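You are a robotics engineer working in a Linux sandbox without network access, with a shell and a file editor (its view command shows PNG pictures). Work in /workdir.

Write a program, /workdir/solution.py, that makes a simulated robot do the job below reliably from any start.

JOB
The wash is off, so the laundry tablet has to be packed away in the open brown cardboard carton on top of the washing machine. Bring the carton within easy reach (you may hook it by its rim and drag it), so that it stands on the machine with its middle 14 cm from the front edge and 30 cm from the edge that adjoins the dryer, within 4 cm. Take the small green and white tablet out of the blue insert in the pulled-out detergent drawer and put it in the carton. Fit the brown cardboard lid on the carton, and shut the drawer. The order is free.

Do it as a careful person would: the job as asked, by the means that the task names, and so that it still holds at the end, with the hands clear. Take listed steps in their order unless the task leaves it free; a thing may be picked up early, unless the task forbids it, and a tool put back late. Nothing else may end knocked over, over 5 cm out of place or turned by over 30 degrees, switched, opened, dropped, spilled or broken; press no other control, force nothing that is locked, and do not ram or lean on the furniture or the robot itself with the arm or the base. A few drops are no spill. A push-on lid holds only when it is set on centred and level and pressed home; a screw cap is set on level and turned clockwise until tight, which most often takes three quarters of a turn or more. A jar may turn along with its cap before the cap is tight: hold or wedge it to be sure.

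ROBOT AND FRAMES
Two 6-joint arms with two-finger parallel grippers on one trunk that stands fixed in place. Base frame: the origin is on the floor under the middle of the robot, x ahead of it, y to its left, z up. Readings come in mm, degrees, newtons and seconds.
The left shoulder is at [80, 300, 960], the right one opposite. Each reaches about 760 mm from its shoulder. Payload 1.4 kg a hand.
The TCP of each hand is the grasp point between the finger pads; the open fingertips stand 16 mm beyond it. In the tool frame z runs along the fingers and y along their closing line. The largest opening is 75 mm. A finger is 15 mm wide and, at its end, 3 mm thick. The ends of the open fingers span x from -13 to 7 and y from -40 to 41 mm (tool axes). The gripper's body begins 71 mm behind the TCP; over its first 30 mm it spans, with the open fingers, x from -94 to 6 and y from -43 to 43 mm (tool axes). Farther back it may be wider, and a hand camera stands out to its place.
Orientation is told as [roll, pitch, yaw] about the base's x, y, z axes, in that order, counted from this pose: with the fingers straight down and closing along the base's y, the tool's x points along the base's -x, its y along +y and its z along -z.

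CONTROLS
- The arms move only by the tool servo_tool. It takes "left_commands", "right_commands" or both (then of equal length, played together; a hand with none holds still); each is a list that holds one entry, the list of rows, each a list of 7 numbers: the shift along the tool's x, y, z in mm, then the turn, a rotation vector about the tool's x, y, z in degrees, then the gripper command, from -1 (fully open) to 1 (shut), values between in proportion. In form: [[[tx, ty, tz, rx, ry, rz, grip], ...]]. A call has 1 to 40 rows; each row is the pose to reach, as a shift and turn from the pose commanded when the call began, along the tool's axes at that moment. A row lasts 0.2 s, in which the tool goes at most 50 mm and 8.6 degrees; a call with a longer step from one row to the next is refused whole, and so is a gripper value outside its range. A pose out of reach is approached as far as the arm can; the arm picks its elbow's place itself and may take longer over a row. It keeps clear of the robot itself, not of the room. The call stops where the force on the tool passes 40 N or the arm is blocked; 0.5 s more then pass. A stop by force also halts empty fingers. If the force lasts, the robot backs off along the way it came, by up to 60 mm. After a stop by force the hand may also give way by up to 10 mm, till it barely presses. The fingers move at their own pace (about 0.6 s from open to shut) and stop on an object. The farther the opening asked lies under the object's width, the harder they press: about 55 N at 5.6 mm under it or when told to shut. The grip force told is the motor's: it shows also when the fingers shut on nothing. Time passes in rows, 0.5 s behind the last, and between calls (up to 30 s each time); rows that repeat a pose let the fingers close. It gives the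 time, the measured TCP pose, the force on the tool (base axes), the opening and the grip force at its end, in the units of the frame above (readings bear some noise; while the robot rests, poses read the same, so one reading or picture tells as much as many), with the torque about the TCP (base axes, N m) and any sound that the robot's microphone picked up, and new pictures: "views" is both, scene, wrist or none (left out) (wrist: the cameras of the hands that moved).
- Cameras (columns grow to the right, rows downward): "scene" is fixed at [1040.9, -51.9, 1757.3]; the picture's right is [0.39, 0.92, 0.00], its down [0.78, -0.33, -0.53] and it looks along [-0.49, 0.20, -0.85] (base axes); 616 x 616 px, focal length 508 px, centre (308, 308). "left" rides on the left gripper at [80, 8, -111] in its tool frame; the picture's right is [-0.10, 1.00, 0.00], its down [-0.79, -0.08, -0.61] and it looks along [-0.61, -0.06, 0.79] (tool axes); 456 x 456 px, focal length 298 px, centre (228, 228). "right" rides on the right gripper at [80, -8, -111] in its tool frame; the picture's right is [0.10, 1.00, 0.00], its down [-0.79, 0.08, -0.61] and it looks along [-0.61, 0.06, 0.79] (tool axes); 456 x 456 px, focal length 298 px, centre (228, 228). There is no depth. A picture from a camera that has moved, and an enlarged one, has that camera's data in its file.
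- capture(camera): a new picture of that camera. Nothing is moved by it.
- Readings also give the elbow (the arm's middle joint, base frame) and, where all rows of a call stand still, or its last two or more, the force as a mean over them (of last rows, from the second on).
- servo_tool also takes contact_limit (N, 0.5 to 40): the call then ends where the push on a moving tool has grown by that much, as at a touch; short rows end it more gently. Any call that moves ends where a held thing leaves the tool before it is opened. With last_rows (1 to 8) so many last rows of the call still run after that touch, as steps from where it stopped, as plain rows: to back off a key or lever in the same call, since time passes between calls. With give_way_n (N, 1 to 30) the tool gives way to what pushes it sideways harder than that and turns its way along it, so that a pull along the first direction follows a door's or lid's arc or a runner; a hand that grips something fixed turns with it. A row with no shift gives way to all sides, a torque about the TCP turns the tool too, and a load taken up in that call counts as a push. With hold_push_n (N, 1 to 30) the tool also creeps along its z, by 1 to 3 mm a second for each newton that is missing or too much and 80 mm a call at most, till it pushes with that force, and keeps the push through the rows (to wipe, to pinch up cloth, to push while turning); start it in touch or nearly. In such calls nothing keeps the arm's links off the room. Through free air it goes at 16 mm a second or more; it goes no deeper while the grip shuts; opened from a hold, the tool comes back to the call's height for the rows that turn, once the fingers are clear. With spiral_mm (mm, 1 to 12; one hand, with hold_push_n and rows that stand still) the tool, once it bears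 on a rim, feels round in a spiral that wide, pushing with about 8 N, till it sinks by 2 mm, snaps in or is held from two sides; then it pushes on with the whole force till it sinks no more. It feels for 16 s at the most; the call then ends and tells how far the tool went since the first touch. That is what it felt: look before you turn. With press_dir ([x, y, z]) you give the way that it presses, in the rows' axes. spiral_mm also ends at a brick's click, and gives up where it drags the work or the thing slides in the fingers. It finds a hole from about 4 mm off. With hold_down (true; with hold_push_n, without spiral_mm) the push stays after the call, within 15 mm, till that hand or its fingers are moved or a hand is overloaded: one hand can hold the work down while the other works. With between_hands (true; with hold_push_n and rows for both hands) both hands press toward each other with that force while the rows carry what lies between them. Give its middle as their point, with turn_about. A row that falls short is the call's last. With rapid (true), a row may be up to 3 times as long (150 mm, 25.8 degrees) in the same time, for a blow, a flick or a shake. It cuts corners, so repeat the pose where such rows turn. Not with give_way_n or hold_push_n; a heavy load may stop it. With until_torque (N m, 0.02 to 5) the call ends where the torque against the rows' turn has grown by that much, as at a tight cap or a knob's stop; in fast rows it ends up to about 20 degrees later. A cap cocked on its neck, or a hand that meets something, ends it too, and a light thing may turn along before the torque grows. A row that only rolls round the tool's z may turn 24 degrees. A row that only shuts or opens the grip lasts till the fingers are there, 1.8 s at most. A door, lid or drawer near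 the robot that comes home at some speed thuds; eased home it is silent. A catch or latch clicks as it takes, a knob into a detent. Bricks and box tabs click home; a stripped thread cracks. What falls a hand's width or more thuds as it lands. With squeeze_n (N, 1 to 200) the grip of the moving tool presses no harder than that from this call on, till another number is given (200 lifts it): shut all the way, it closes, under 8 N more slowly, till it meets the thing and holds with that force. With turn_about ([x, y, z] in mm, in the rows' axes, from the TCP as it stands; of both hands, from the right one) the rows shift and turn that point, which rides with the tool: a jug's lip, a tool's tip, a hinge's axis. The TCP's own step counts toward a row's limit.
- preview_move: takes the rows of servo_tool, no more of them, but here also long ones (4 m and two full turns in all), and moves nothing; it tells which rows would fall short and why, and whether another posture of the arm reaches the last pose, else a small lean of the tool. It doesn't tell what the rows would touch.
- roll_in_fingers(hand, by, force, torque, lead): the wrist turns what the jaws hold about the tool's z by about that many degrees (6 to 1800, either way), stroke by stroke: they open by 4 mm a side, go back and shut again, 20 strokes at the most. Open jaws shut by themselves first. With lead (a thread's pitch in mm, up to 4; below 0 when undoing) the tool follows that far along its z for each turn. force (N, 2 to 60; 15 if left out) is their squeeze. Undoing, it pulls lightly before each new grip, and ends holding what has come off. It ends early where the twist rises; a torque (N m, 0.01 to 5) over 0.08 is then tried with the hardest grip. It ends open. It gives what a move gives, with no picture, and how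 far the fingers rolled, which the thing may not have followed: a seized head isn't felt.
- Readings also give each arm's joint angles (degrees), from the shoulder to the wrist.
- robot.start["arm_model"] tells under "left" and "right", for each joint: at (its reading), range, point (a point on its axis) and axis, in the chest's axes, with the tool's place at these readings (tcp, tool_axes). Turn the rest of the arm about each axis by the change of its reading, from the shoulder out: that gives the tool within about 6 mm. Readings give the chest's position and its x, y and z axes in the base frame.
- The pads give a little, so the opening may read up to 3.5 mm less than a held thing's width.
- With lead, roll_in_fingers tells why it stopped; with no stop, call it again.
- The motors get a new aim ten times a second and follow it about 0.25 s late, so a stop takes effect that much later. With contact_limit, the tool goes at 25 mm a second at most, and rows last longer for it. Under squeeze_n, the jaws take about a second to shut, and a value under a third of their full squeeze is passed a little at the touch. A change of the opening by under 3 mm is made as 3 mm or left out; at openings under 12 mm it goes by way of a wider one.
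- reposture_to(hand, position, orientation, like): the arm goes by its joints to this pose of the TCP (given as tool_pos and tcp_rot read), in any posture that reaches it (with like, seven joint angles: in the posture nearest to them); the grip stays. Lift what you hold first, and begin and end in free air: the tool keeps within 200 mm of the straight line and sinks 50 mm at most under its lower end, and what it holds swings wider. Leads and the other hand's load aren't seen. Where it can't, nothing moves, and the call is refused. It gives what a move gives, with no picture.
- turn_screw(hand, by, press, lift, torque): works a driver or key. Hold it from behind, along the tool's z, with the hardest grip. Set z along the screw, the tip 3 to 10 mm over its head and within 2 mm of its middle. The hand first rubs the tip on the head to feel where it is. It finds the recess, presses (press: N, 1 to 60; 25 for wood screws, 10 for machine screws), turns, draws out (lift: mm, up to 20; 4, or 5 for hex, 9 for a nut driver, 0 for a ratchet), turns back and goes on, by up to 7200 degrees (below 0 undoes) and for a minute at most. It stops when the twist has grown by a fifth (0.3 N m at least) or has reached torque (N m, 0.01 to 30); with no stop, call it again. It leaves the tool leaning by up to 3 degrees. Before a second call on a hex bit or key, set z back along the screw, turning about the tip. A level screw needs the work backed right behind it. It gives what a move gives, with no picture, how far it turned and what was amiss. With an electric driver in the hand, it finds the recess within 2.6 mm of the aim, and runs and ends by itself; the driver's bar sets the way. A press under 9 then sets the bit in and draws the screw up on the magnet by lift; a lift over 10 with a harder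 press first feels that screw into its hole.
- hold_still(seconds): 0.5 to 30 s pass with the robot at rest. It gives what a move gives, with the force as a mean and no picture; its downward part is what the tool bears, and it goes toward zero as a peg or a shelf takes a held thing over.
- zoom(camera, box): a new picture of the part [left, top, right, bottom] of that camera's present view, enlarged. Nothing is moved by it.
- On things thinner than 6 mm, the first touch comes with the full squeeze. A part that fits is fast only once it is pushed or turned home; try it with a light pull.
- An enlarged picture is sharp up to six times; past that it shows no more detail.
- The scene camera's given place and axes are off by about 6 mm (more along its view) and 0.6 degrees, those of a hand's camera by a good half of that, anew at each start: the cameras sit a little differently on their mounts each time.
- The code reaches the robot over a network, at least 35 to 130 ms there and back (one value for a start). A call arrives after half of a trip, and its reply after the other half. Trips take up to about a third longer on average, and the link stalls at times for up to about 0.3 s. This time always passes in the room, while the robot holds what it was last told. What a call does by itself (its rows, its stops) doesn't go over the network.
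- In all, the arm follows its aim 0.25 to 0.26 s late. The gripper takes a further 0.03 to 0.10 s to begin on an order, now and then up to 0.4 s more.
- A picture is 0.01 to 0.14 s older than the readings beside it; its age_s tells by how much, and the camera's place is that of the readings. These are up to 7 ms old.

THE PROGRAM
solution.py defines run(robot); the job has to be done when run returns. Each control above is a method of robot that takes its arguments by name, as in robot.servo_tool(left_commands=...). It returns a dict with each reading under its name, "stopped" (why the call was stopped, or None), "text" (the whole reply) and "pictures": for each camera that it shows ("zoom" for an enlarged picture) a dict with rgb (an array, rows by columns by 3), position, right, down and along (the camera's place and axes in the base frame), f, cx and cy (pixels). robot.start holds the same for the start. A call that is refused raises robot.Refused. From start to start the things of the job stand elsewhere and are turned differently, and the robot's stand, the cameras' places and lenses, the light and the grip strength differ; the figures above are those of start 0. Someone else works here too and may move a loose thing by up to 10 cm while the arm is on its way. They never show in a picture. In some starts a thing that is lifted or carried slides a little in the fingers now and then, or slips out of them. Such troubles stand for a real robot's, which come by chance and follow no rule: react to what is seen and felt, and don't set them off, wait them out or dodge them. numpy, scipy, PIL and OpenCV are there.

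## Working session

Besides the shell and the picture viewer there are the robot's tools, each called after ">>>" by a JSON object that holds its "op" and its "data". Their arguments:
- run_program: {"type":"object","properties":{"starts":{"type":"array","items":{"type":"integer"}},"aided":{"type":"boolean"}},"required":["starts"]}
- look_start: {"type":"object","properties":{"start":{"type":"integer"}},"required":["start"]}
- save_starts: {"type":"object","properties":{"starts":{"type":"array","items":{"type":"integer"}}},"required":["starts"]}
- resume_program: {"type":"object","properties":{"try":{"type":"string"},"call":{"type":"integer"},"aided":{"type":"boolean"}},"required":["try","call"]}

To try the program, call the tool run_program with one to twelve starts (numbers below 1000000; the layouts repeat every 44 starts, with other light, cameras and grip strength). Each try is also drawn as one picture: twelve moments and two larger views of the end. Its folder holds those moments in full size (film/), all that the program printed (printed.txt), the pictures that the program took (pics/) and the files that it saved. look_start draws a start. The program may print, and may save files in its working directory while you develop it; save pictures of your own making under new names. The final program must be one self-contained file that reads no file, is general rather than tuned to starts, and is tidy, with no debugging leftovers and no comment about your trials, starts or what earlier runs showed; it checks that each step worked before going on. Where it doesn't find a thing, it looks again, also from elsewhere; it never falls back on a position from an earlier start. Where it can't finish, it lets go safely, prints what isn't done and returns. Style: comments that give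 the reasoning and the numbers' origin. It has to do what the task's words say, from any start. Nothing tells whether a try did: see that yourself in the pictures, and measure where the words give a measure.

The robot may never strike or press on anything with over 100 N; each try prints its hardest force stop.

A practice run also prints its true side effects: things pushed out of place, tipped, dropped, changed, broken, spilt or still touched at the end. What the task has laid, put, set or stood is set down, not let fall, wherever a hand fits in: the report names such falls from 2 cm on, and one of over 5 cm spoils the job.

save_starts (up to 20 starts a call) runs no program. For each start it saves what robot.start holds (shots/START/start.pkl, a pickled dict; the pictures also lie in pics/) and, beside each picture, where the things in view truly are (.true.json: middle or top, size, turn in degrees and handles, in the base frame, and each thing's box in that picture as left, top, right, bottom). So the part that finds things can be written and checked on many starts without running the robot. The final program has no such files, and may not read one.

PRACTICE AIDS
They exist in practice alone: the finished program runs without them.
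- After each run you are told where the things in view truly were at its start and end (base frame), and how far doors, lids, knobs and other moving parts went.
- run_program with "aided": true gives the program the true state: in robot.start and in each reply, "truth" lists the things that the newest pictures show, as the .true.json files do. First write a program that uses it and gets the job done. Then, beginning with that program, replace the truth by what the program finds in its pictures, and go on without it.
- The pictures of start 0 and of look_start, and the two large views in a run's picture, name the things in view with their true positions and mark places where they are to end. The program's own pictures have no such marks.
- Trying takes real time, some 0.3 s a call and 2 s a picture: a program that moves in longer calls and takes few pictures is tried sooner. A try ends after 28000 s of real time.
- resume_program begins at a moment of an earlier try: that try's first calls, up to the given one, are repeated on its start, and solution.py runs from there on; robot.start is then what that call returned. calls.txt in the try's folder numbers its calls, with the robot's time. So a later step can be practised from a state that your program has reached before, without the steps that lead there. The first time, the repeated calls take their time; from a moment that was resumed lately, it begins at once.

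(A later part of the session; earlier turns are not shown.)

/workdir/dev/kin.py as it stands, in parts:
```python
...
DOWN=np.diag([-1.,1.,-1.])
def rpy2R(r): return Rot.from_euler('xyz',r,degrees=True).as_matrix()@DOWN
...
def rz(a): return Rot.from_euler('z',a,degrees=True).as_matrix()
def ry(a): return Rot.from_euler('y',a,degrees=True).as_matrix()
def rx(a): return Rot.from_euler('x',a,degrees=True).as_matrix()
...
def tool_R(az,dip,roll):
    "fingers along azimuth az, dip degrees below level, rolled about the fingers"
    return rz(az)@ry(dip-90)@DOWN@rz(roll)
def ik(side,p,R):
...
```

>>> {"op": "run_program", "data": {"starts": [0], "aided": true}}

```text
start 0: the program ran to its end; ended at 30 s after 23 calls; force stops 0; side effects: none; picture: runs/005_start0/film.png
truly, at the start (base frame, mm): keepsake box middle [744.0, 394.0, 898.0], turned -14.0 degrees; washing machine top top [590.0, 260.0, 850.0], turned -90.0 degrees; laundry tablet middle [404.0, -58.0, 754.0], turned -90.0 degrees; keepsake box lid middle [388.0, 355.0, 862.0], turned -89.0 degrees; washing machine detergent drawer middle [404.0, -83.0, 763.0], slid to 170.0 (shut 0.0, open 170.0); detergent insert middle [404.0, -58.0, 766.0], turned 0.0 degrees; washing machine programme dial middle [582.0, 19.0, 779.0], turned to 0.0 degrees (shut 0.0, open 300.0); laundry soap bar middle [810.0, 206.0, 864.0], turned -90.0 degrees; washing machine start key middle [777.0, 27.0, 775.0], slid to -0.0 (shut 0.0, open 2.0); washing machine power key middle [832.0, 27.0, 775.0], slid to -0.0 (shut 0.0, open 2.0)
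truly, at the end (base frame, mm): keepsake box middle [744.0, 394.0, 898.0], turned -14.0 degrees; washing machine top top [590.0, 260.0, 850.0], turned -90.0 degrees; laundry tablet middle [404.0, -58.0, 754.0], turned -90.0 degrees; keepsake box lid middle [388.0, 355.0, 862.0], turned -89.0 degrees; washing machine detergent drawer middle [404.0, -83.0, 763.0], slid to 170.0 (shut 0.0, open 170.0); detergent insert middle [404.0, -58.0, 766.0], turned 0.0 degrees; washing machine programme dial middle [582.0, 19.0, 779.0], turned to 0.0 degrees (shut 0.0, open 300.0); washing machine start key middle [777.0, 27.0, 775.0], slid to -0.0 (shut 0.0, open 2.0); washing machine door middle [588.0, 11.0, 510.0], turned to 0.0 degrees (shut 0.0, open 125.0); washing machine power key middle [832.0, 27.0, 775.0], slid to -0.0 (shut 0.0, open 2.0); laundry soap bar middle [810.0, 206.0, 864.0], turned -90.0 degrees
truly, parts that move: washing machine detergent drawer slides from 0 (shut) to 170 (open) mm: 170 at the start, 170 to 170 on the way, 170 at the end; washing machine programme dial turns from 0 (shut) to 300 (open) degrees: 0 at the start, 0 to 0 on the way, 0 at the end; washing machine start key slides from 0 (shut) to 2 (open) mm: -0 at the start, -0 to -0 on the way, -0 at the end; washing machine power key slides from 0 (shut) to 2 (open) mm: -0 at the start, -0 to -0 on the way, -0 at the end; washing machine door turns from 0 (shut) to 125 (open) degrees: 0 at the start, 0 to 0 on the way, 0 at the end
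move left [404 -30 900] err [ 7.2 48.2 19.1] [-1.8 -0.6 11. ] None [6.9, -5.7, 3.6] [38.0, 56.9, 0.0, 34.0, 87.4, 89.1, 4.0]
move left [404 -30 900] err [ 4.3 42.9 14.7] [-1.5 -0.5  9.4] None [-10.8, 8.9, -2.3] [38.9, 57.8, 0.0, 33.3, 87.6, 89.3, 3.3]
{'stopped': None, 'text': 'left hand would fall short: row 1 (row 1: joint 4 at its end (1 is at the shoulder); short by 496.0 mm and 0.0 degrees; no clear posture reaches the last pose from here)', 'left hand would fall short': 'row 1 (row 1: joint 4 at its end (1 is at the shoulder); short by 496.0 mm and 0.0 degrees; no clear posture reaches the last pose from here)', 'truth': [{'name': 'keepsake box', 'centre': [744.0, 394.0, 898.0], 'size': [192.0, 132.0, 96.0], 'yaw': -14.0, 'tilt': 0, 'foot_top_z': [850.0, 946.0]}, {'name': 'washing machine top', 'top': [590.0, 260.0, 850.0], 'size': [360.0, 520.0], 'yaw': -90.0}, {'name': 'laundry tablet', 'centre': [404.0, -58.0, 754.0], 'size': [40.0, 28.0, 18.0], 'yaw': -90.0, 'tilt': 0, 'foot_top_z': [745.0, 763.0]}, {'name': 'keepsake box lid', 'centre': [388.0, 355.0, 862.0], 'size': [200.0, 140.0, 25.0], 'yaw': -89.0, 'tilt': 0, 'foot_top_z': [850.0, 875.0]}, {'name': 'washing machine detergent drawer', 'centre': [404.0, -83.0, 763.0], 'handles': [[405.0, -167.0, 775.0]], 'moves': 'slides', 'axis': [0.0, -1.0, 0.0], 'now': 170.0, 'shut_open': [0.0, 170.0]}, {'name': 'detergent insert', 'centre': [404.0, -58.0, 766.0], 'size': [110.0, 110.0, 50.0], 'yaw': 0.0, 'tilt': 0, 'foot_top_z': [741.0, 791.0]}, {'name': 'washing machine programme dial', 'centre': [582.0, 19.0, 779.0], 'handles': [[582.0, 16.0, 779.0]], 'moves': 'turns', 'axis': [0.0, 1.0, 0.0], 'pivot': [582.0, 30.0, 779.0], 'now': 0.0, 'shut_open': [0.0, 300.0]}, {'name': 'washing machine start key', 'centre': [777.0,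 27.0, 775.0], 'handles': [[777.0, 25.0, 775.0]], 'moves': 'slides', 'axis': [0.0, 1.0, 0.0], 'now': -0.0, 'shut_open': [0.0, 2.0]}, {'name': 'washing machine door', 'centre': [588.0, 11.0, 510.0], 'handles': [[765.0, -46.0, 510.0]], 'moves': 'turns', 'axis': [0.0, 0.0, -1.0], 'pivot': [363.0, 18.0, 510.0], 'now': 0.0, 'shut_open': [0.0, 125.0]}, {'name': 'washing machine power key', 'centre': [832.0, 27.0, 775.0], 'handles': [[832.0, 25.0, 775.0]], 'moves': 'slides', 'axis': [0.0, 1.0, 0.0], 'now': -0.0, 'shut_open': [0.0, 2.0]}, {'name': 'laundry soap bar', 'centre': [810.0, 206.0, 864.0], 'size': [80.0, 52.0, 28.0], 'yaw': -90.0, 'tilt': 0, 'foot_top_z': [850.0, 878.0]}], 'pictures': {}}
```

```bash
cd /workdir; ls -R runs/005_start0 | head -70; cut -c1-900 runs/005_start0/printed.txt | head -70; head -5 runs/005_start0/calls.txt | cut -c1-300
```

```text
runs/005_start0:
calls.txt
film
film.png
log.pkl
pics
printed.txt
solution.py

runs/005_start0/film:
00_0s.png
01_2s.png
02_4s.png
03_6s.png
04_8s.png
05_13s.png
06_15s.png
07_19s.png
08_23s.png
09_27s.png
10_30s.png
11_30s.png

runs/005_start0/pics:
000_left.json
000_left.png
000_right.json
000_right.png
000_scene.json
000_scene.png
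001_zoom.json
001_zoom.png
003_left.json
003_left.png
003_scene.json
003_scene.png
005_left.json
005_left.png
005_scene.json
005_scene.png
007_left.json
007_left.png
007_scene.json
007_scene.png
009_left.json
009_left.png
009_scene.json
009_scene.png
011_left.json
011_left.png
011_scene.json
011_scene.png
013_left.json
013_left.png
013_scene.json
013_scene.png
015_left.json
015_left.png
015_scene.json
015_scene.png
017_left.json
017_left.png
017_scene.json
017_scene.png
019_left.json
019_left.png
019_scene.json
019_scene.png
021_left.json
021_left.png
/workdir/runs/005_start0 True ['Refused', '__class__', '__copy__', '__deepcopy__', '__delattr__', '__dict__', '__dir__', '__doc__', '__eq__', '__firstlineno__', '__format__', '__ge__', '__getattr__', '__getattribute__', '__getstate__', '__gt__', '__hash__', '__init__', '__init_subclass__', '__le__', '__lt__', '__module__', '__ne__', '__new__', '__reduce__', '__reduce_ex__', '__repr__', '__setattr__', '__sizeof__', '__static_attributes__', '__str__', '__subclasshook__', '__weakref__', '_answer', '_n', 'start']
4.74 times; it has an f, cx and cy of its own ['stopped', 'text', '4.74 times; it has an f, cx and cy of its own', 'truth', 'pictures'] {'position': array([1040.9,  -51.9, 1757.3]), 'right': array([0.3875, 0.9219, 0.    ]), 'down': array([ 0.783 , -0.3291, -0.5278]), 'along': array([-0.4866,  0.2045, -0.8494]), 'f': 2405.7, 'cx': -435.9, 'cy': 180.1, 'age_s': 0.071}
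move left [ 450  300 1000] err [ 13.   -0.4 -42.6] [-0.4  0.9 -0.3] None [-6.0, -1.2, -4.1] [0.0, 43.9, 0.0, 49.2, 87.8, 89.7, -0.3]
time_s: 1.4
left_tool_pos: [463.0, 299.6, 957.4]
left_tcp_rot: [-0.4, 0.9, -0.3]
left_wrist_force: [-6.0, -1.2, -4.1]
left_wrist_torque: [0.0, -0.04, -0.01]
left_finger_gap: 75.0
left_grip_force: 0.0
left_joint angles: [0.0, 43.9, 0.0, 49.2, 87.8, 89.7, -0.3]
left_elbow: [263.1, 299.9, 1150.1]
left hand out of reach, approached as far as the arm can: row 3 (row 3: joint 4 at its end (1 is at the shoulder); short by 6.0 mm and 0.0 degrees)
right_tool_pos: [397.2, -299.2, 884.2]
right_tcp_rot: [-0.4, -0.1, 0.6]
right_wrist_force: [-1.4, -0.3, -0.5]
right_wrist_torque: [-0.03, 0.01, -0.01]
right_finger_gap: 75.0
right_grip_force: 0.0
right_joint angles: [0.4, 26.8, 0.0, 93.4, 59.8, 90.4, -0.3]
right_elbow: [198.8, -299.1, 1196.0]
left joints allow a turn about the tool's z of: [120.0, -120.0]
chest position: [0.1, -0.1, 960.0]
chest axes: [[1.0, 0.0, 0.0], [0.0, 1.0, 0.0], [0.0, 0.0, 1.0]]
move left [ 450  300 1000] err [  9.8  -0.2 -29.9] [-0.2 -0.6 -0.4] None [11.1, 0.0, 2.8] [0.0, 41.3, 0.0, 50.4, 87.6, 89.8, -0.4]
move left [ 420  250 1050] err [ 33.   45.8 -74. ] [-0.2 -0.8 -0. ] None [6.2, 1.7, 2.8] [0.5, 39.3, 0.0, 52.4, 87.5, 89.8, 0.5]
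move left [ 420  250 1050] err [ 31.9  43.1 -71.4] [-0.2 -1.  -0.1] None [7.7, 0.8, 2.0] [0.8, 38.8, 0.0, 52.6, 87.6, 89.8, 0.7]
move left [ 560  300 1080] err [-56.6  -5.6 -40.1] [-0.1 12.5  0.1] None [-0.3, -0.2, 0.9] [0.7, 40.7, 0.0, 34.2, 87.6, 90.1, 0.7]
move left [ 560  300 1080] err [-37.6  -3.7 -30.8] [-0.1  8.1  0.1] None [0.2, -0.6, 1.4] [0.5, 43.8, 0.0, 26.8, 87.6, 90.2, 0.6]
move left [ 600  250 1050] err [-0.9  2.9 -8.4] [0.1 1.3 0.3] None [9.5, 0.1, 4.4] [4.0, 27.2, 0.0, 67.9, 36.4, 85.7, -3.7]
move left [ 600  250 1050] err [-1.5 -1.3 -4. ] [0.1 0.3 0.1] None [0.0, 0.4, -2.6] [4.4, 26.4, 0.0, 68.5, 35.5, 85.8, -3.6]
move left [ 560  250 1000] err [3.6 0.5 5.2] [-0.2 -0.6 -0.4] None [3.1, 0.7, 0.1] [10.6, 11.7, 0.0, 105.9, 11.8, 90.1, -89.8]
move left [ 560  250 1000] err [ 0.  -0.9  1.2] [ 0.2 -0.2 -0.4] None [3.9, -0.2, -0.4] [11.0, 11.5, 0.0, 107.0, 11.4, 90.7, -89.8]
move left [ 500  200 1000] err [-1.   1.7  2.5] [ 0.3 -0.8 -0.1] None [-0.7, 1.3, -1.4] [30.8, 12.4, 0.0, 111.1, 7.9, 132.6, -59.2]
move left [ 500  200 1000] err [-0.4  0.   2.5] [ 0.  -0.4  0.2] None [-2.8, 2.6, -0.6] [30.9, 12.9, 0.0, 110.1, 9.2, 132.6, -58.4]
move left [ 500  250 1050] err [ 0.3 -1.4 -1.6] [ 0.1  0.2 -0.1] None [-8.4, 0.5, -5.4] [7.5, 22.7, 0.0, 63.6, 64.1, 93.8, 6.4]
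move left [ 500  250 1050] err [-0.1 -0.4 -0.7] [0.1 0.2 0. ] None [-4.7, 0.3, -3.8] [7.3, 22.7, 0.0, 63.4, 64.3, 93.7, 6.4]
move left [ 560  250 1000] err [ 0.7 -0.8 -5. ] [-0.4  0.9 -0.4] None [5.1, -0.4, 1.2] [-2.4, 14.4, 0.0, 103.9, 13.3, 80.0, 81.9]
move left [ 560  250 1000] err [ 0.3  0.5 -0.7] [ 0.1 -0.1  0.3] None [5.9, 0.2, 0.3] [-2.3, 13.5, 0.0, 104.7, 12.3, 80.9, 82.2]
move left [ 450  200 1000] err [13.3  6.9  5.9] [-6.2 -6.1 11.2] None [-2.8, 0.6, -1.0] [9.1, 38.4, 0.0, 46.7, 87.5, 85.5, 20.6]
move left [ 450  200 1000] err [8.7 6.2 2.6] [-5.  -5.3  8.6] None [6.2, -0.7, 3.0] [9.8, 38.4, 0.0, 47.4, 87.9, 86.5, 18.6]
move left [404 -30 900] err [ 7.2 48.2 19.1] [-1.8 -0.6 11. ] None [6.9, -5.7, 3.6] [38.0, 56.9, 0.0, 34.0, 87.4, 89.1, 4.0]
move left [404 -30 900] err [ 4.3 42.9 14.7] [-1.5 -0.5  9.4] None [-10.8, 8.9, -2.3] [38.9, 57.8, 0.0, 33.3, 87.6, 89.3, 3.3]
{'stopped': None, 'text': 'left hand would fall short: row 1 (row 1: joint 4 at its end (1 is at the shoulder); short by 496.0 mm and 0.0 degrees; no clear posture reaches the last pose from here)', 'left hand would fall short': 'row 1 (row 1: joint 4 at its end (1 is at the shoulder); short by 496.0 mm and 0.0 degrees; no clear posture reaches the last pose from here)', 'truth': [{'name': 'keepsake box', 'centre': [744.0, 394.0, 898.0], 'size': [192.0, 132.0, 96.0], 'yaw': -14.0, 'tilt': 0, 'foot_top_z': [850.0, 946.0]}, {'name': 'washing machine top', 'top': [590.0, 260.0, 850.0], 'size': [360.0, 520.0], 'yaw': -90.0}, {'name': 'laundry tablet', 'centre': [404.0, -58.0, 754.0], 'size': [40.0, 28.0, 18.0], 'yaw': -90.0, 'tilt': 0, 'foot_top_z': [745.0, 763.0]}, {'name': 'keepsake box lid', 'centre': [388.0, 355.0, 862.0], 'size': [200.0, 140.0, 25.0], 'yaw': -89.0, 'tilt': 0, 'foot_top_
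1 0.1 s zoom
2 1.4 s servo_tool
3 2.2 s servo_tool
4 3.0 s servo_tool
5 3.8 s servo_tool
```

View /workdir/runs/005_start0/film.png

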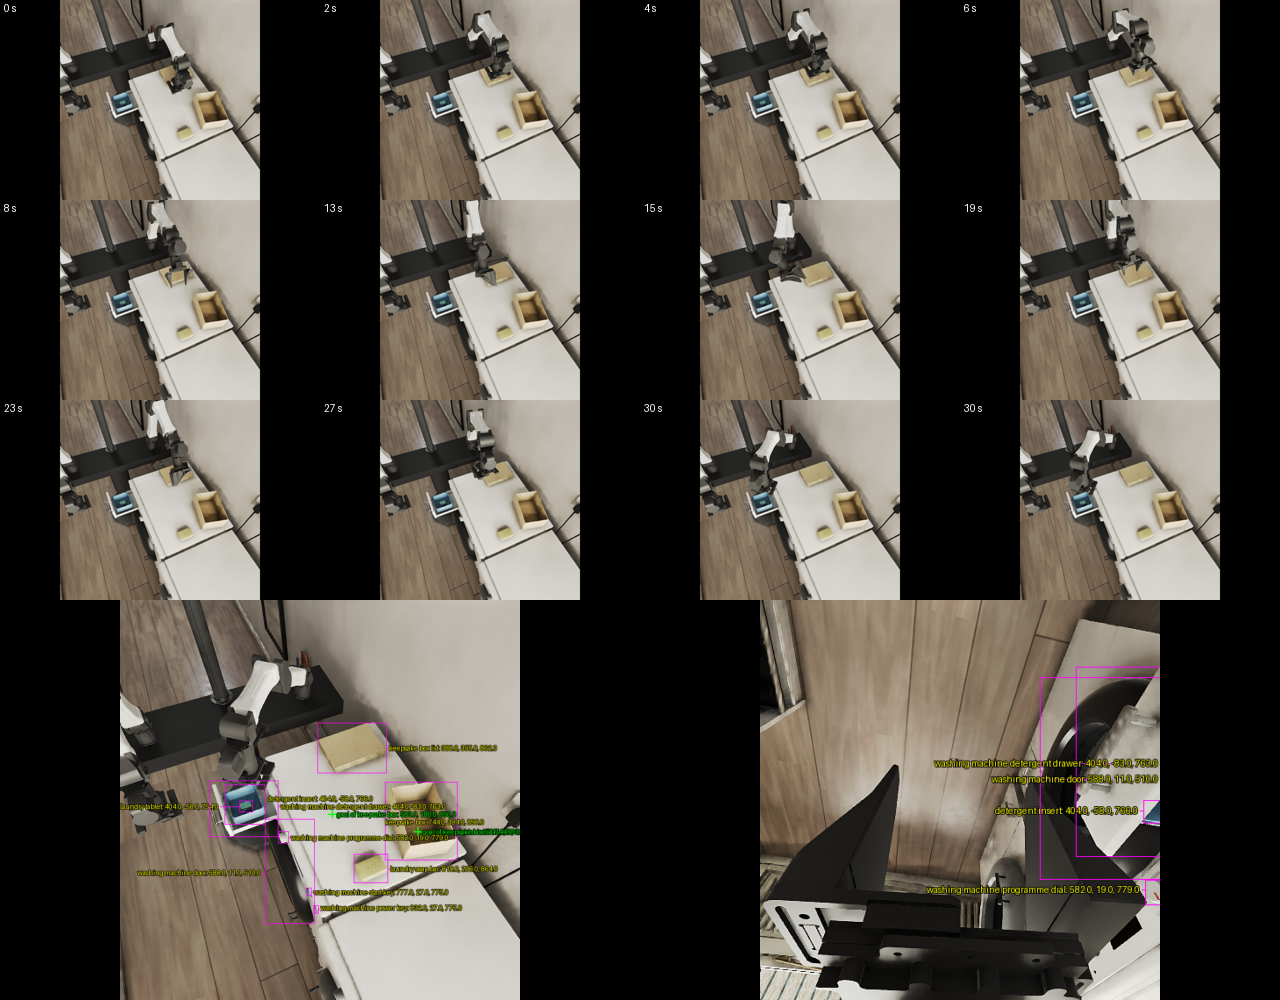

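```bash
cd /workdir; cat > dev/viz.py <<'E'
import numpy as np, cv2, pickle
from kin import *
def proj(c,P):
    d=np.asarray(P,float)-c['position']; z=d@c['along']
    return np.stack([c['cx']+c['f']*(d@c['right'])/z,c['cy']+c['f']*(d@c['down'])/z],-1),z
def box_edges(cen,size,yaw):
    s=np.array(size)/2; R=rz(yaw); E=[]
    for ax in range(3):
        for a in(-1,1):
            for b in(-1,1):
                v=np.zeros(3); v[(ax+1)%3]=a; v[(ax+2)%3]=b; u=np.zeros(3); u[ax]=1
                E.append([cen+R@((v-u)*s),cen+R@((v+u)*s)])
    return E
def draw(im,c,E,col=(255,0,0),sc=1):
    for a,b in E:
        P=np.linspace(a,b,20); uv,z=proj(c,P); uv=uv[z>20]
        if len(uv)>1: cv2.polylines(im,[np.round((uv*sc-0.5)*16).clip(-1e6,1e6).astype(np.int32)],False,col,1,cv2.LINE_AA,4)
def truth_overlay(c,truth):
    im=c['rgb'].copy()
    for t in truth:
        if 'size' in t and 'centre' in t: draw(im,c,box_edges(np.array(t['centre']),t['size'],t['yaw']))
    return im
def grid(ims,out,n=3,sz=None):
    sz=sz or max(i.shape[0] for i in ims)
    ims=[cv2.resize(i,(sz,sz),interpolation=cv2.INTER_AREA if i.shape[0]>sz else cv2.INTER_CUBIC) for i in ims]
    while len(ims)%n: ims.append(ims[0]*0)
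    cv2.imwrite(out,np.vstack([np.hstack(ims[k:k+n]) for k in range(0,len(ims),n)])[...,::-1])
E
cd dev; python3 - <<'E'
from viz import *
import json
L=pickle.load(open('../runs/005_start0/log.pkl','rb'))
T=json.load(open('../shots/0/pics/000_scene.true.json'))['things']
ims=[truth_overlay(r['pictures']['left'],T) for n,k,r in L if 'left' in r['pictures']]
grid(ims[1:],'a.png',3)
grid([r['pictures']['zoom']['rgb'] for n,k,r in L if 'zoom' in r['pictures']],'b.png',2)
print([r['pictures']['zoom']['rgb'].shape for n,k,r in L if 'zoom' in r['pictures']])
E
```

```text
[(616, 616, 3), (616, 616, 3)]
```

View /workdir/dev/a.png

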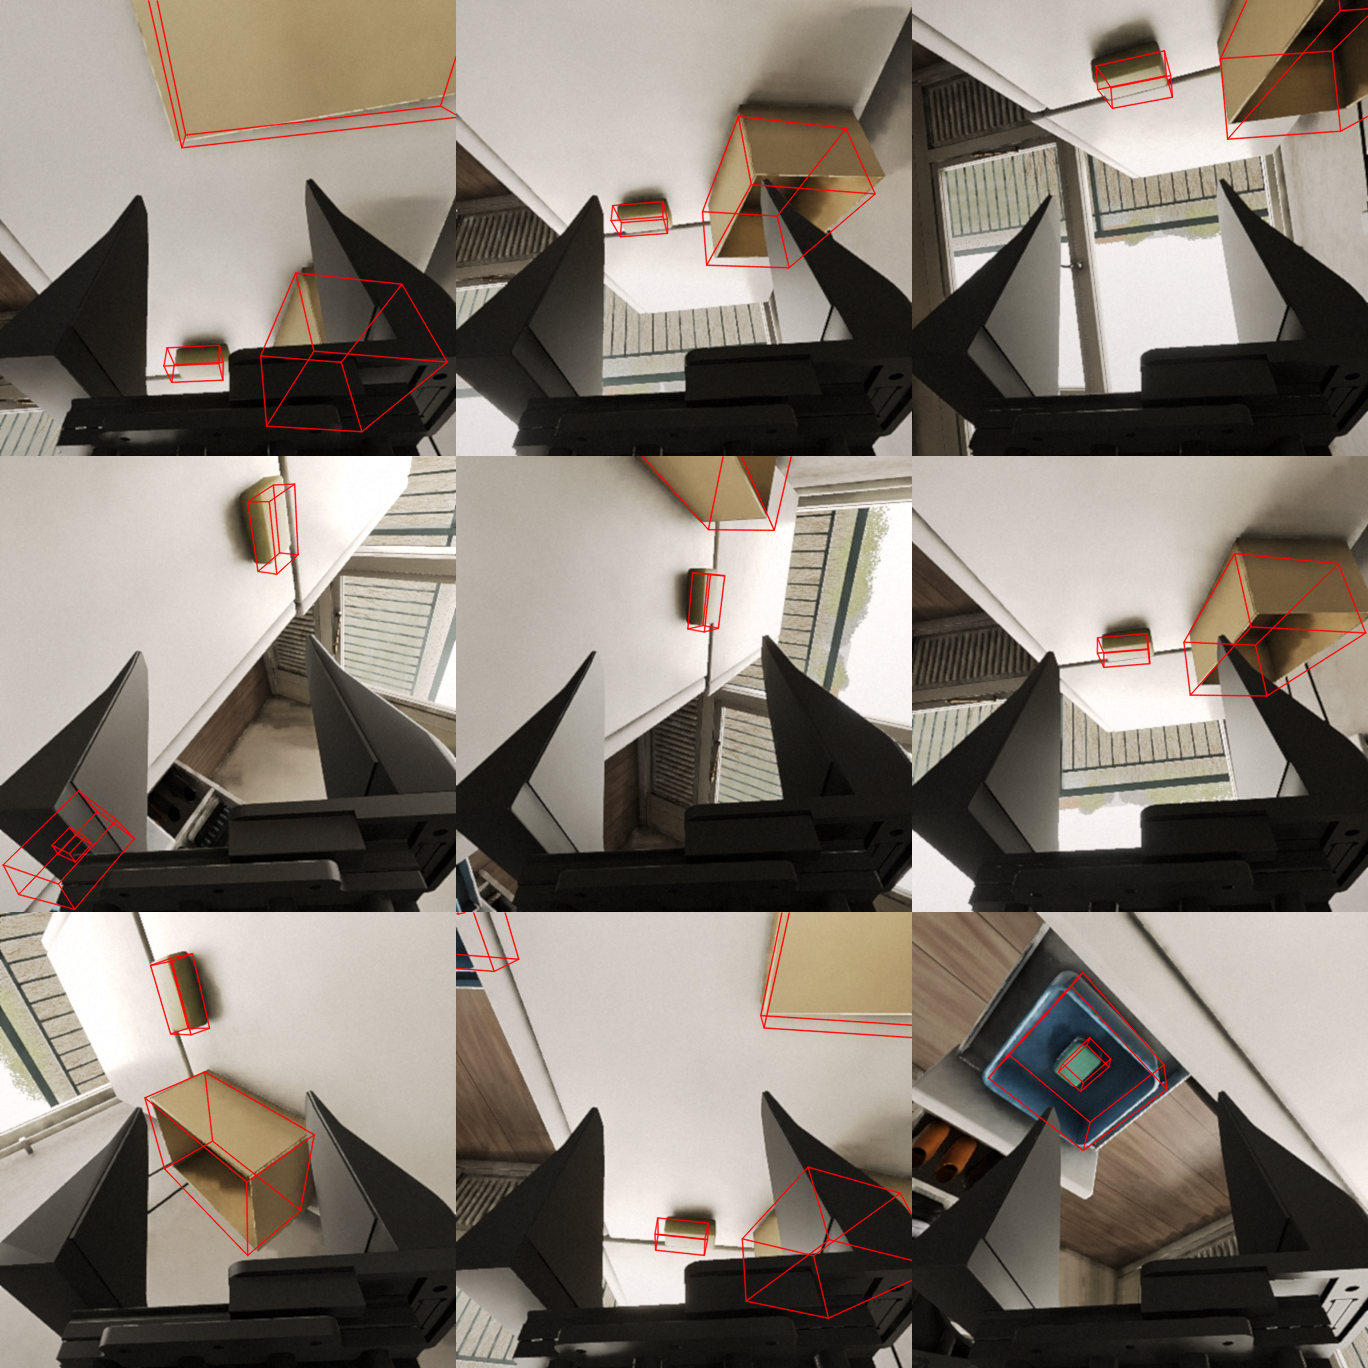

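View /workdir/dev/b.png

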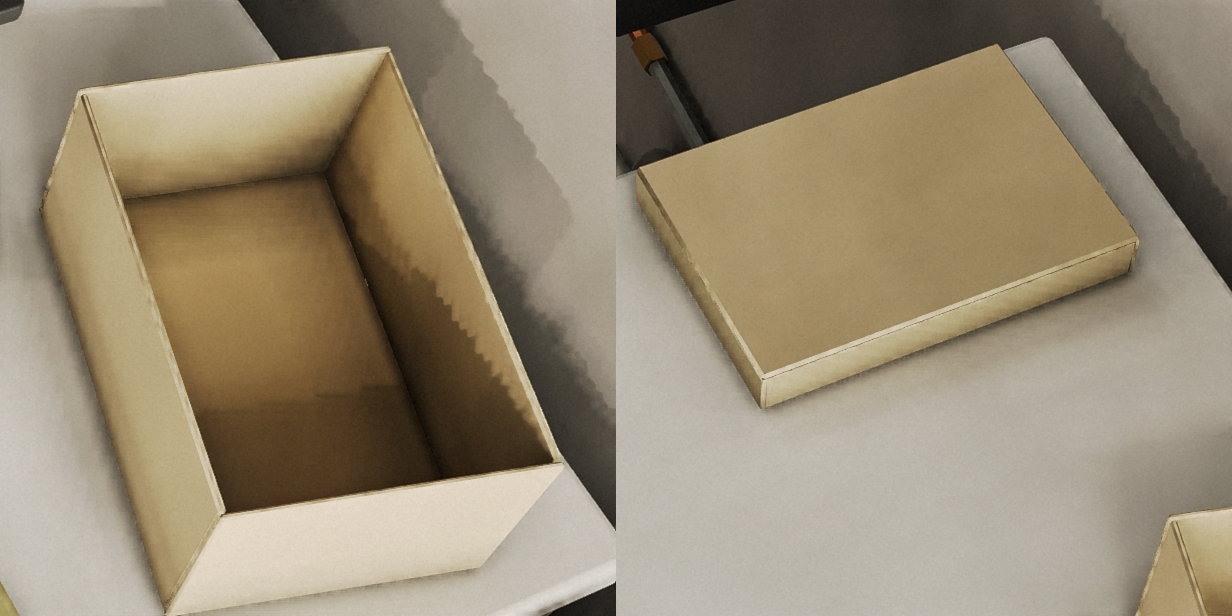

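```bash
cd /workdir/dev; cat >> viz.py <<'E'
import json
def load(i):
    s=pickle.load(open(f'/workdir/shots/{i}/start.pkl','rb'))
    T={t['name']:t for t in json.load(open(f'/workdir/shots/{i}/pics/000_scene.true.json'))['things']}
    return s,T
E
python3 - <<'E'
from viz import *
ims=[]
for i in(5,6,8,15):
    s,T=load(i); c=s['pictures']['scene']; a=cv2.GaussianBlur(c['rgb'].astype(np.float32),(0,0),0.7)+8
    l=np.log(a)
    y=l[...,1]-l[...,2]; r=l[...,0]-l[...,1]
    ims+= [c['rgb'],np.dstack([np.clip(y*500+50,0,255).astype(np.uint8)]*3),np.dstack([np.clip(r*700+80,0,255).astype(np.uint8)]*3)]
    def at(P):
        uv=proj(c,np.array(P))[0].astype(int); return a[uv[1],uv[0]].round(),y[uv[1],uv[0]].round(2),r[uv[1],uv[0]].round(2)
    print(i,at(np.array(T['keepsake box lid']['centre'])+[0,0,12]),at(T['laundry tablet']['centre']))
grid(ims,'a.png',3,sz=440)
E
```

```text
5 (array([199., 163., 121.], dtype=float32), np.float32(0.3), np.float32(0.2)) (array([ 98., 143., 118.], dtype=float32), np.float32(0.19), np.float32(-0.38))
6 (array([147., 130.,  96.], dtype=float32), np.float32(0.3), np.float32(0.12)) (array([ 67., 110.,  92.], dtype=float32), np.float32(0.18), np.float32(-0.5))
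8 (array([168., 153., 124.], dtype=float32), np.float32(0.22), np.float32(0.09)) (array([45., 85., 87.], dtype=float32), np.float32(-0.02), np.float32(-0.65))
15 (array([182., 162., 126.], dtype=float32), np.float32(0.26), np.float32(0.12)) (array([19., 33., 33.], dtype=float32), np.float32(-0.0), np.float32(-0.56))
```

View /workdir/dev/a.png

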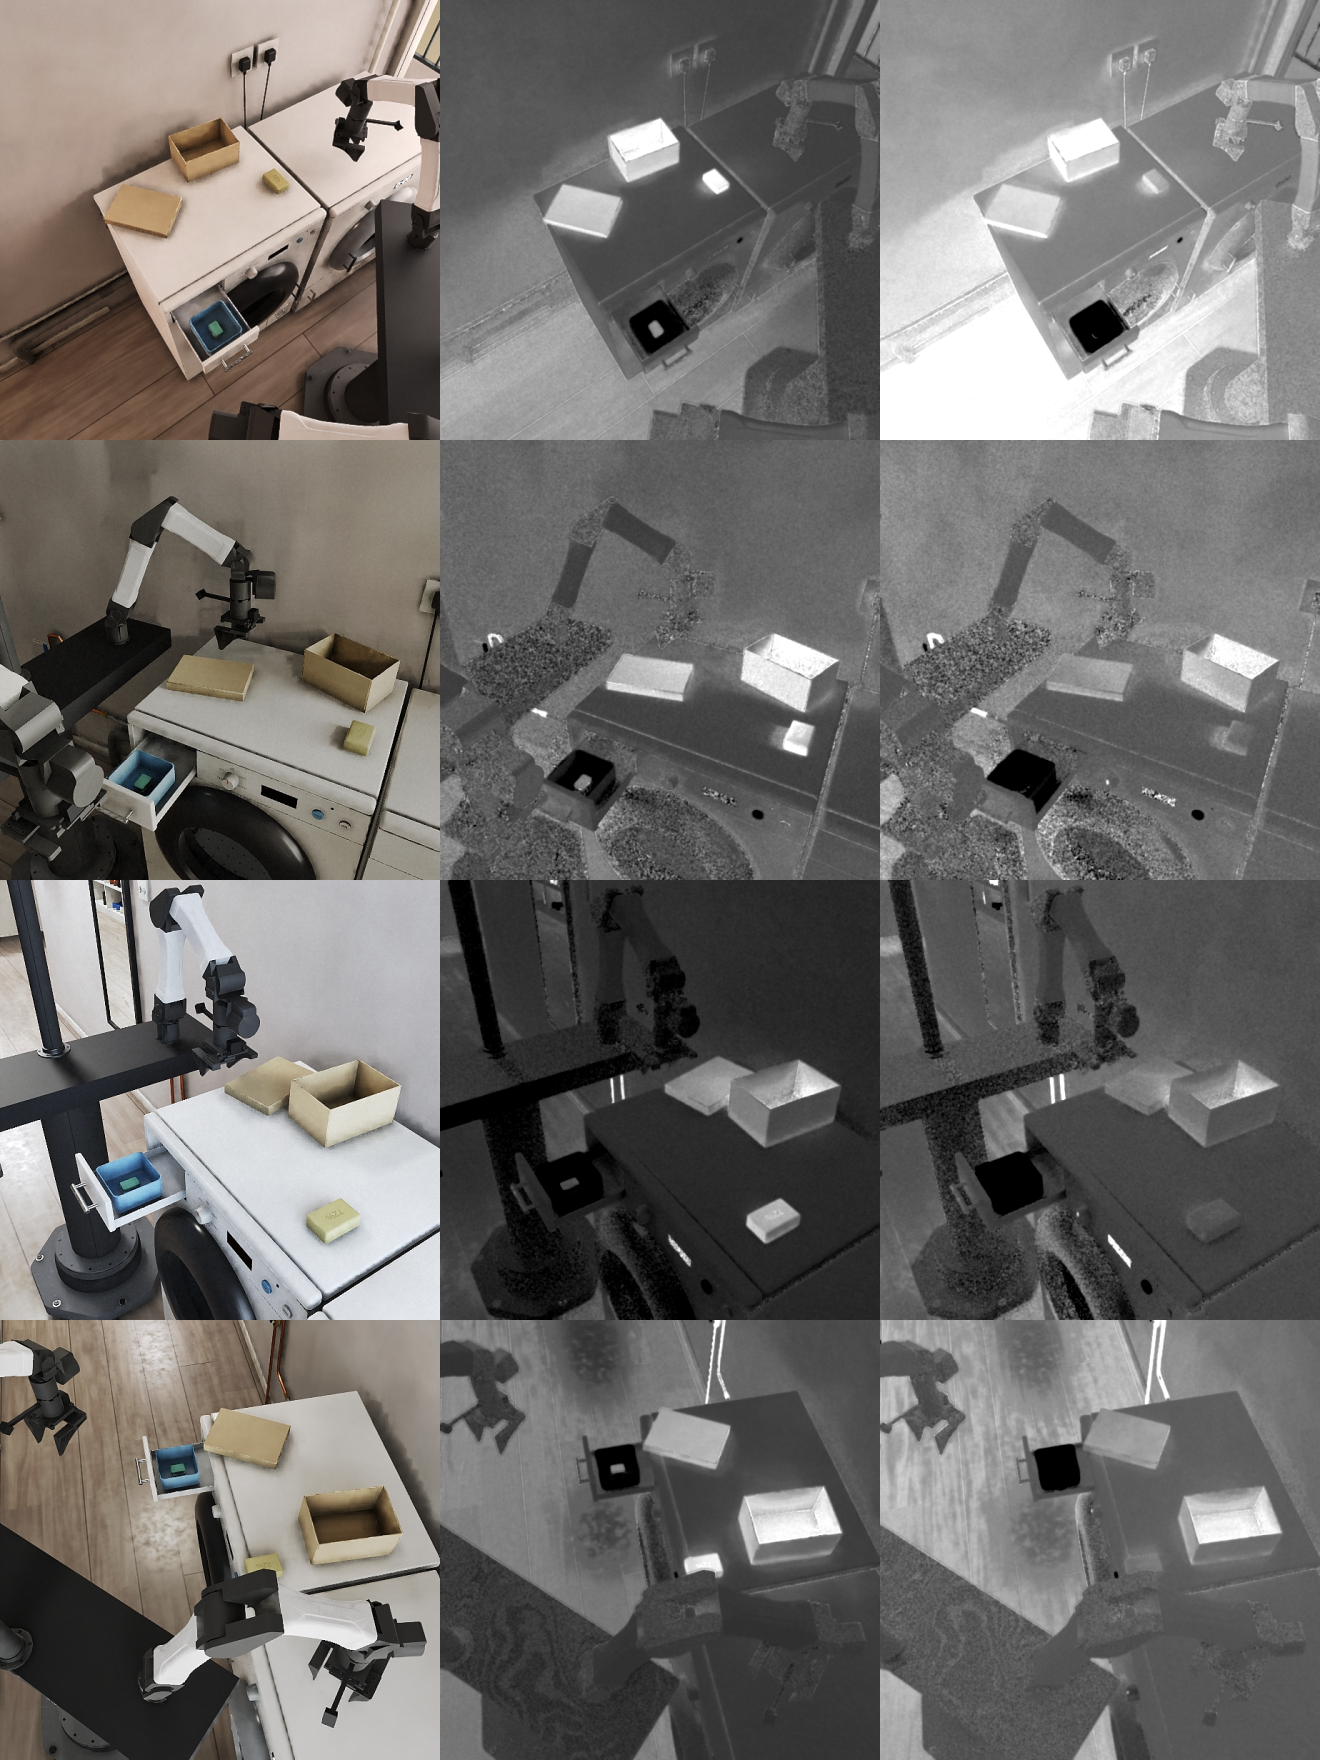

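```bash
cd /workdir; cat >> dev/kin.py <<'E'
def fk(side,q):
    s=1 if side=='left' else -1
    az=-s*q[0]; a2=np.radians(q[1]); a4=np.radians(q[1]+q[3]-13.77); pitch=q[1]+q[3]+q[4]; a5=np.radians(pitch)
    r=20+264*np.sin(a2)+252.2*np.sin(a4)+74.2*np.sin(a5); z=264*np.cos(a2)+252.2*np.cos(a4)+74.2*np.cos(a5)
    R=rz(az)@ry(pitch-180)@rx(s*(q[5]-90))@DOWN@rz(-s*q[6])
    return np.array([60,300*s,960.])+rz(az)@[r,0,z]+166*R[:,2]+44.6*R[:,0],R
LO=np.array([-148,-88,-1,16,-88,2,-118]); HI=np.array([173,118,1,175,88,178,118])
def margin(side,p,R):
    q,D=ik(side,p,R); m=np.minimum(q-LO,HI-q); m[2]=99
    return m.min(),q
E
cat > dev/exp.py <<'E'
import pickle, numpy as np
from kin import *
class X:
    def __init__(s,robot):
        s.r=robot; s.st=robot.start; s.log=[('start',{},robot.start)]; s.g={h:1-2*robot.start[h+'_finger_gap']/75 for h in('left','right')}; s.T={}
        for h in s.g: s.g[h]=1 if robot.start[h+'_grip_force']>3 else float(np.clip(s.g[h],-1,1))
        s.note(robot.start)
    def note(s,r):
        for t in r.get('truth',[]): s.T[t['name']]=t
    def call(s,name,**k):
        r=getattr(s.r,name)(**k); s.log.append((name,k,r)); s.note(r)
        if 'left_tool_pos' in r: s.st=r
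        return r
    def pose(s,h): return np.array(s.st[h+'_tool_pos']),rpy2R(s.st[h+'_tcp_rot'])
    def send(s,h,poses,views='none',tag='',**k):
        p0,R0=s.pose(h)
        rows=[[float(x) for x in(*(R0.T@(p-p0)),*np.degrees(Rot.from_matrix(R0.T@R).as_rotvec()),s.g[h])] for p,R in poses]
        r=s.call('servo_tool',**{h+'_commands':[rows]},views=views,**k)
        p1,R1=s.pose(h); p,R=poses[-1]
        extra=[l for l in r['text'].split('\n') if not l.startswith(('left_','right_','chest','time_s')) and 'joints allow' not in l]
        print(len(s.log)-1,tag,h[0],np.round(p1,1),'err',(p1-p).round(1),np.degrees(Rot.from_matrix(R1@R.T).as_rotvec()).round(1),r['stopped'] or '','F',r[h+'_wrist_force'],'gap',r[h+'_finger_gap'],r[h+'_grip_force'],extra or '')
        return r
    def line(s,h,p,R=None,step=30,turn=6,**k):
        p0,R0=s.pose(h); R=R0 if R is None else R; p=np.array(p,float); w=Rot.from_matrix(R0.T@R).as_rotvec()
        n=min(40,int(max(np.linalg.norm(p-p0)/step,np.degrees(np.linalg.norm(w))/turn))+1)
        return s.send(h,[(p0+(p-p0)*t,R0@Rot.from_rotvec(w*t).as_matrix()) for t in np.arange(1,n+1)/n],**k)
    def joint(s,h,p,R,**k):
        m,q1=margin(h,np.array(p,float),R); q0=np.array(s.st[h+'_joint angles'])
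        if m<0: print('UNREACHABLE',p,q1.round())
        for n in range(1,41):
            P=[fk(h,q0+(q1-q0)*t) for t in np.arange(n+1)/n]
            if all(np.linalg.norm(a[0]-b[0])<38 and Rot.from_matrix(a[1].T@b[1]).magnitude()<np.radians(7) for a,b in zip(P,P[1:])): break
        return s.send(h,P[1:],**k)
    def grip(s,h,gap,**k):
        s.g[h]=1-2*gap/75; return s.send(h,[s.pose(h)],tag='grip',**k)
    def zoom(s,P,half=170):
        c=s.log[0][2]['pictures']['scene'] if 'scene' in s.log[0][2]['pictures'] else s.cam
        d=np.array(P)-c['position']; z=d@c['along']; u=c['cx']+c['f']*(d@c['right'])/z; v=c['cy']+c['f']*(d@c['down'])/z; w=c['f']*half/z
        u=np.clip(u,w,616-w); v=np.clip(v,w,616-w)
        return s.call('zoom',camera='scene',box=[int(u-w),int(v-w),int(u-w)+int(2*w),int(v-w)+int(2*w)])
    def show(s,*names):
        for n in names:
            t=s.T[n]; print('   ',n,t['centre'],t.get('yaw'),'tilt',t.get('tilt'),t.get('foot_top_z'))
    def save(s): pickle.dump(s.log,open('log.pkl','wb'))
LID,BOX,TAB='keepsake box lid','keepsake box','laundry tablet'
E
cat > solution.py <<'E'
import sys
sys.path.insert(0,'/workdir/dev')
from exp import *
def run(robot):
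    x=X(robot)
    try: main(x)
    finally: x.save()
def main(x):
    h='left'
    x.line(h,x.pose(h)[0]+[0,0,45])
    # shape pictures
    for R in (tool_R(0,60,0),tool_R(0,10,0),tool_R(0,10,90),tool_R(0,10,-90)):
        x.joint(h,[560,260,1080],R); x.line(h,[560,260,1080],R); x.zoom(x.pose(h)[0]-90*R[:,2],190)
    x.joint(h,[500,300,1000],tool_R(0,70,0))
    t=x.T[LID]; c=np.array(t['centre']); Rl=rz(t['yaw'])
    # corner farthest along +x
    cs=[(Rl@[a*100,b*70,0],Rl@[a,b,0]/2**.5) for a in(-1,1) for b in(-1,1)]
    k,d=min(cs,key=lambda e:e[1]@[0.7,0.3,0])
    az=np.degrees(np.arctan2(-d[1],-d[0])); print(k,d,az)
    p=c+k-d*22; R=tool_R(az,90,0)
    x.joint(h,p+[0,0,70],R); x.line(h,p+[0,0,40],R,views='wrist'); x.line(h,p+[0,0,9],R,step=10); x.line(h,p+[0,0,9],R,views='wrist')
    x.grip(h,0,squeeze_n=8,views='both'); x.show(LID)
    x.line(h,p+[0,0,50],R,step=10,views='both'); x.show(LID); x.zoom(c)
    x.line(h,p+[0,0,12],R,step=10); x.grip(h,75); x.line(h,p+[0,0,60],R,views='scene'); x.show(LID)
    # drag by the top with the open fingertips
    t=x.T[LID]; c=np.array(t['centre']); R=tool_R(0,80,0)
    x.grip(h,50)
    x.joint(h,c+[0,0,60],R); x.line(h,c+[0,0,45],R)
    x.line(h,c+[0,0,15],R,step=4,contact_limit=4,views='both',tag='touch'); x.zoom(c,100)
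    x.line(h,x.pose(h)[0]+[0,0,-6],R,tag='press')
    x.line(h,x.pose(h)[0]+[0,-80,0],R,step=10,views='scene',tag='drag'); x.show(LID)
    x.line(h,x.pose(h)[0],rz(30)@R,turn=3,views='scene',tag='turn'); x.show(LID)
    x.line(h,x.pose(h)[0]+[0,-60,0],step=10,views='scene',tag='drag',hold_push_n=6); x.show(LID)
    x.line(h,x.pose(h)[0],R,turn=3,views='scene',tag='turn',hold_push_n=6); x.show(LID)
    x.line(h,x.pose(h)[0]+[0,0,50],views='scene'); x.show(LID)
E
```

```text
(no output)
```

>>> {"op": "run_program", "data": {"starts": [1], "aided": true}}

```text
start 1: the program ran to its end; ended at 51 s after 35 calls; force stops 0; side effects: none; picture: runs/006_start1/film.png
truly, at the start (base frame, mm): keepsake box middle [743.0, 327.0, 898.0], turned 96.0 degrees; washing machine top top [640.0, 310.0, 850.0], turned -90.0 degrees; laundry tablet middle [454.0, -8.0, 754.0], turned -90.0 degrees; keepsake box lid middle [467.0, 380.0, 862.0], turned -34.0 degrees; washing machine detergent drawer middle [454.0, -33.0, 763.0], slid to 170.0 (shut 0.0, open 170.0); detergent insert middle [454.0, -8.0, 766.0], turned 0.0 degrees; washing machine programme dial middle [632.0, 69.0, 779.0], turned to 0.0 degrees (shut 0.0, open 300.0)
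truly, at the end (base frame, mm): keepsake box middle [743.0, 327.0, 898.0], turned 96.0 degrees; washing machine top top [640.0, 310.0, 850.0], turned -90.0 degrees; laundry tablet middle [454.0, -8.0, 754.0], turned -90.0 degrees; keepsake box lid middle [480.0, 382.0, 862.0], turned -33.0 degrees; washing machine detergent drawer middle [454.0, -33.0, 763.0], slid to 170.0 (shut 0.0, open 170.0); washing machine programme dial middle [632.0, 69.0, 779.0], turned to 0.0 degrees (shut 0.0, open 300.0); detergent insert middle [454.0, -8.0, 766.0], turned 0.0 degrees; laundry soap bar middle [860.0, 146.0, 864.0], turned -90.0 degrees; washing machine start key middle [827.0, 77.0, 775.0], slid to -0.0 (shut 0.0, open 2.0); washing machine power key middle [882.0, 77.0, 775.0], slid to -0.0 (shut 0.0, open 2.0)
truly, parts that move: washing machine detergent drawer slides from 0 (shut) to 170 (open) mm: 170 at the start, 170 to 170 on the way, 170 at the end; washing machine programme dial turns from 0 (shut) to 300 (open) degrees: 0 at the start, 0 to 0 on the way, 0 at the end; washing machine start key slides from 0 (shut) to 2 (open) mm: -0 at the start, -0 to -0 on the way, -0 at the end; washing machine power key slides from 0 (shut) to 2 (open) mm: -0 at the start, -0 to -0 on the way, -0 at the end; washing machine door turns from 0 (shut) to 125 (open) degrees: 0 at the start, 0 to 0 on the way, 0 at the end
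 lid [468.0, 381.0, 862.0] -33.0 tilt 0 [850.0, 875.0]
20  l [365.1 381.5 886.8] err [ -1.4  -0.6 -25.2] [-0.3  0.5  0.3] stopped in row 3 (left hand): the held thing left the tool; the commanded pose is now the measured one F [2.0, -0.9, -0.3] gap 58.0 0.1 ['stopped in row 3 (left hand): the held thing left the tool; the commanded pose is now the measured one']
    keepsake box lid [469.0, 381.0, 862.0] -33.0 tilt 0 [850.0, 875.0]
22  l [359.3 379.9 886. ] err [-7.2 -2.2 12. ] [-0.3  0.9  0.2]  F [0.0, 0.8, 8.3] gap 24.6 3.4 
23 grip l [366.2 381.5 878.3] err [ 6.9  1.6 -7.7] [ 0.3 -1.2 -0. ]  F [0.6, -1.0, 0.8] gap 74.8 0.1 
24  l [363.2 380.9 912. ] err [ -3.3  -1.2 -10. ] [-0.3  1.2 -0.2]  F [-1.4, -0.3, -3.0] gap 74.8 0.0 
    keepsake box lid [478.0, 382.0, 862.0] -34.0 tilt 0 [850.0, 875.0]
25 grip l [362.9 381.3 914.5] err [-0.3  0.4  2.5] [ 0.  -0.2 -0.1]  F [-2.1, -0.3, -1.4] gap 49.8 0.1 
26  l [477.9 386.4 927.8] err [-0.1  4.4  5.8] [ 0.5 -1.   0.5]  F [-9.9, -1.3, -3.2] gap 49.8 0.1 
27  l [480.8 383.3 909.2] err [2.8 1.3 2.2] [ 0.1 -0.2  0. ]  F [6.2, 1.7, 1.5] gap 49.8 0.1 
28 touch l [479.8 383.5 906.9] err [ 1.8  1.5 29.9] [0.1 0.  0.1] stopped in row 2 (left hand): the force on the tool changed by as much as was asked; the commanded pose now lies on the row's line, as far along as the tool got F [-1.3, 0.0, -1.7] gap 49.8 0.1 ["stopped in row 2 (left hand): the force on the tool changed by as much as was asked; the commanded pose now lies on the row's line, as far along as the tool got"]
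30 press l [481.8 384.3 906.8] err [2.  0.8 5.9] [ 0.1 -0.5  0.1]  F [-2.3, -0.4, 0.7] gap 49.8 0.1 
31 drag l [479.9 304.8 897.1] err [-1.9  0.5 -9.7] [-0.3  1.  -0. ]  F [-3.6, 0.9, -1.9] gap 49.8 0.0 
    keepsake box lid [478.0, 382.0, 862.0] -34.0 tilt 0 [850.0, 875.0]
32 turn l [480.6 301.3 898. ] err [ 0.7 -3.5  0.9] [-0.3 -0.1 -0.9]  F [1.7, -0.1, -0.7] gap 49.8 0.1 
    keepsake box lid [478.0, 382.0, 862.0] -34.0 tilt 0 [850.0, 875.0]
33 drag l [484.9 246.3 885.1] err [  4.3   5.  -12.9] [ 0.2 -0.9  0.5]  F [-2.0, 1.4, 0.5] gap 49.8 0.1 
    keepsake box lid [478.0, 382.0, 862.0] -34.0 tilt 0 [850.0, 875.0]
34 turn l [487. 249. 867.] err [  2.1   2.7 -18.1] [0.5 0.  0.8]  F [2.0, -0.8, 4.6] gap 49.8 0.0 
    keepsake box lid [480.0, 382.0, 862.0] -33.0 tilt 0 [850.0, 875.0]
35  l [487.3 248.4 898. ] err [  0.3  -0.6 -19. ] [ 0.2  1.  -0.4]  F [-0.5, 0.8, -2.3] gap 49.8 0.1 
    keepsake box lid [480.0, 382.0, 862.0] -33.0 tilt 0 [850.0, 875.0]
```

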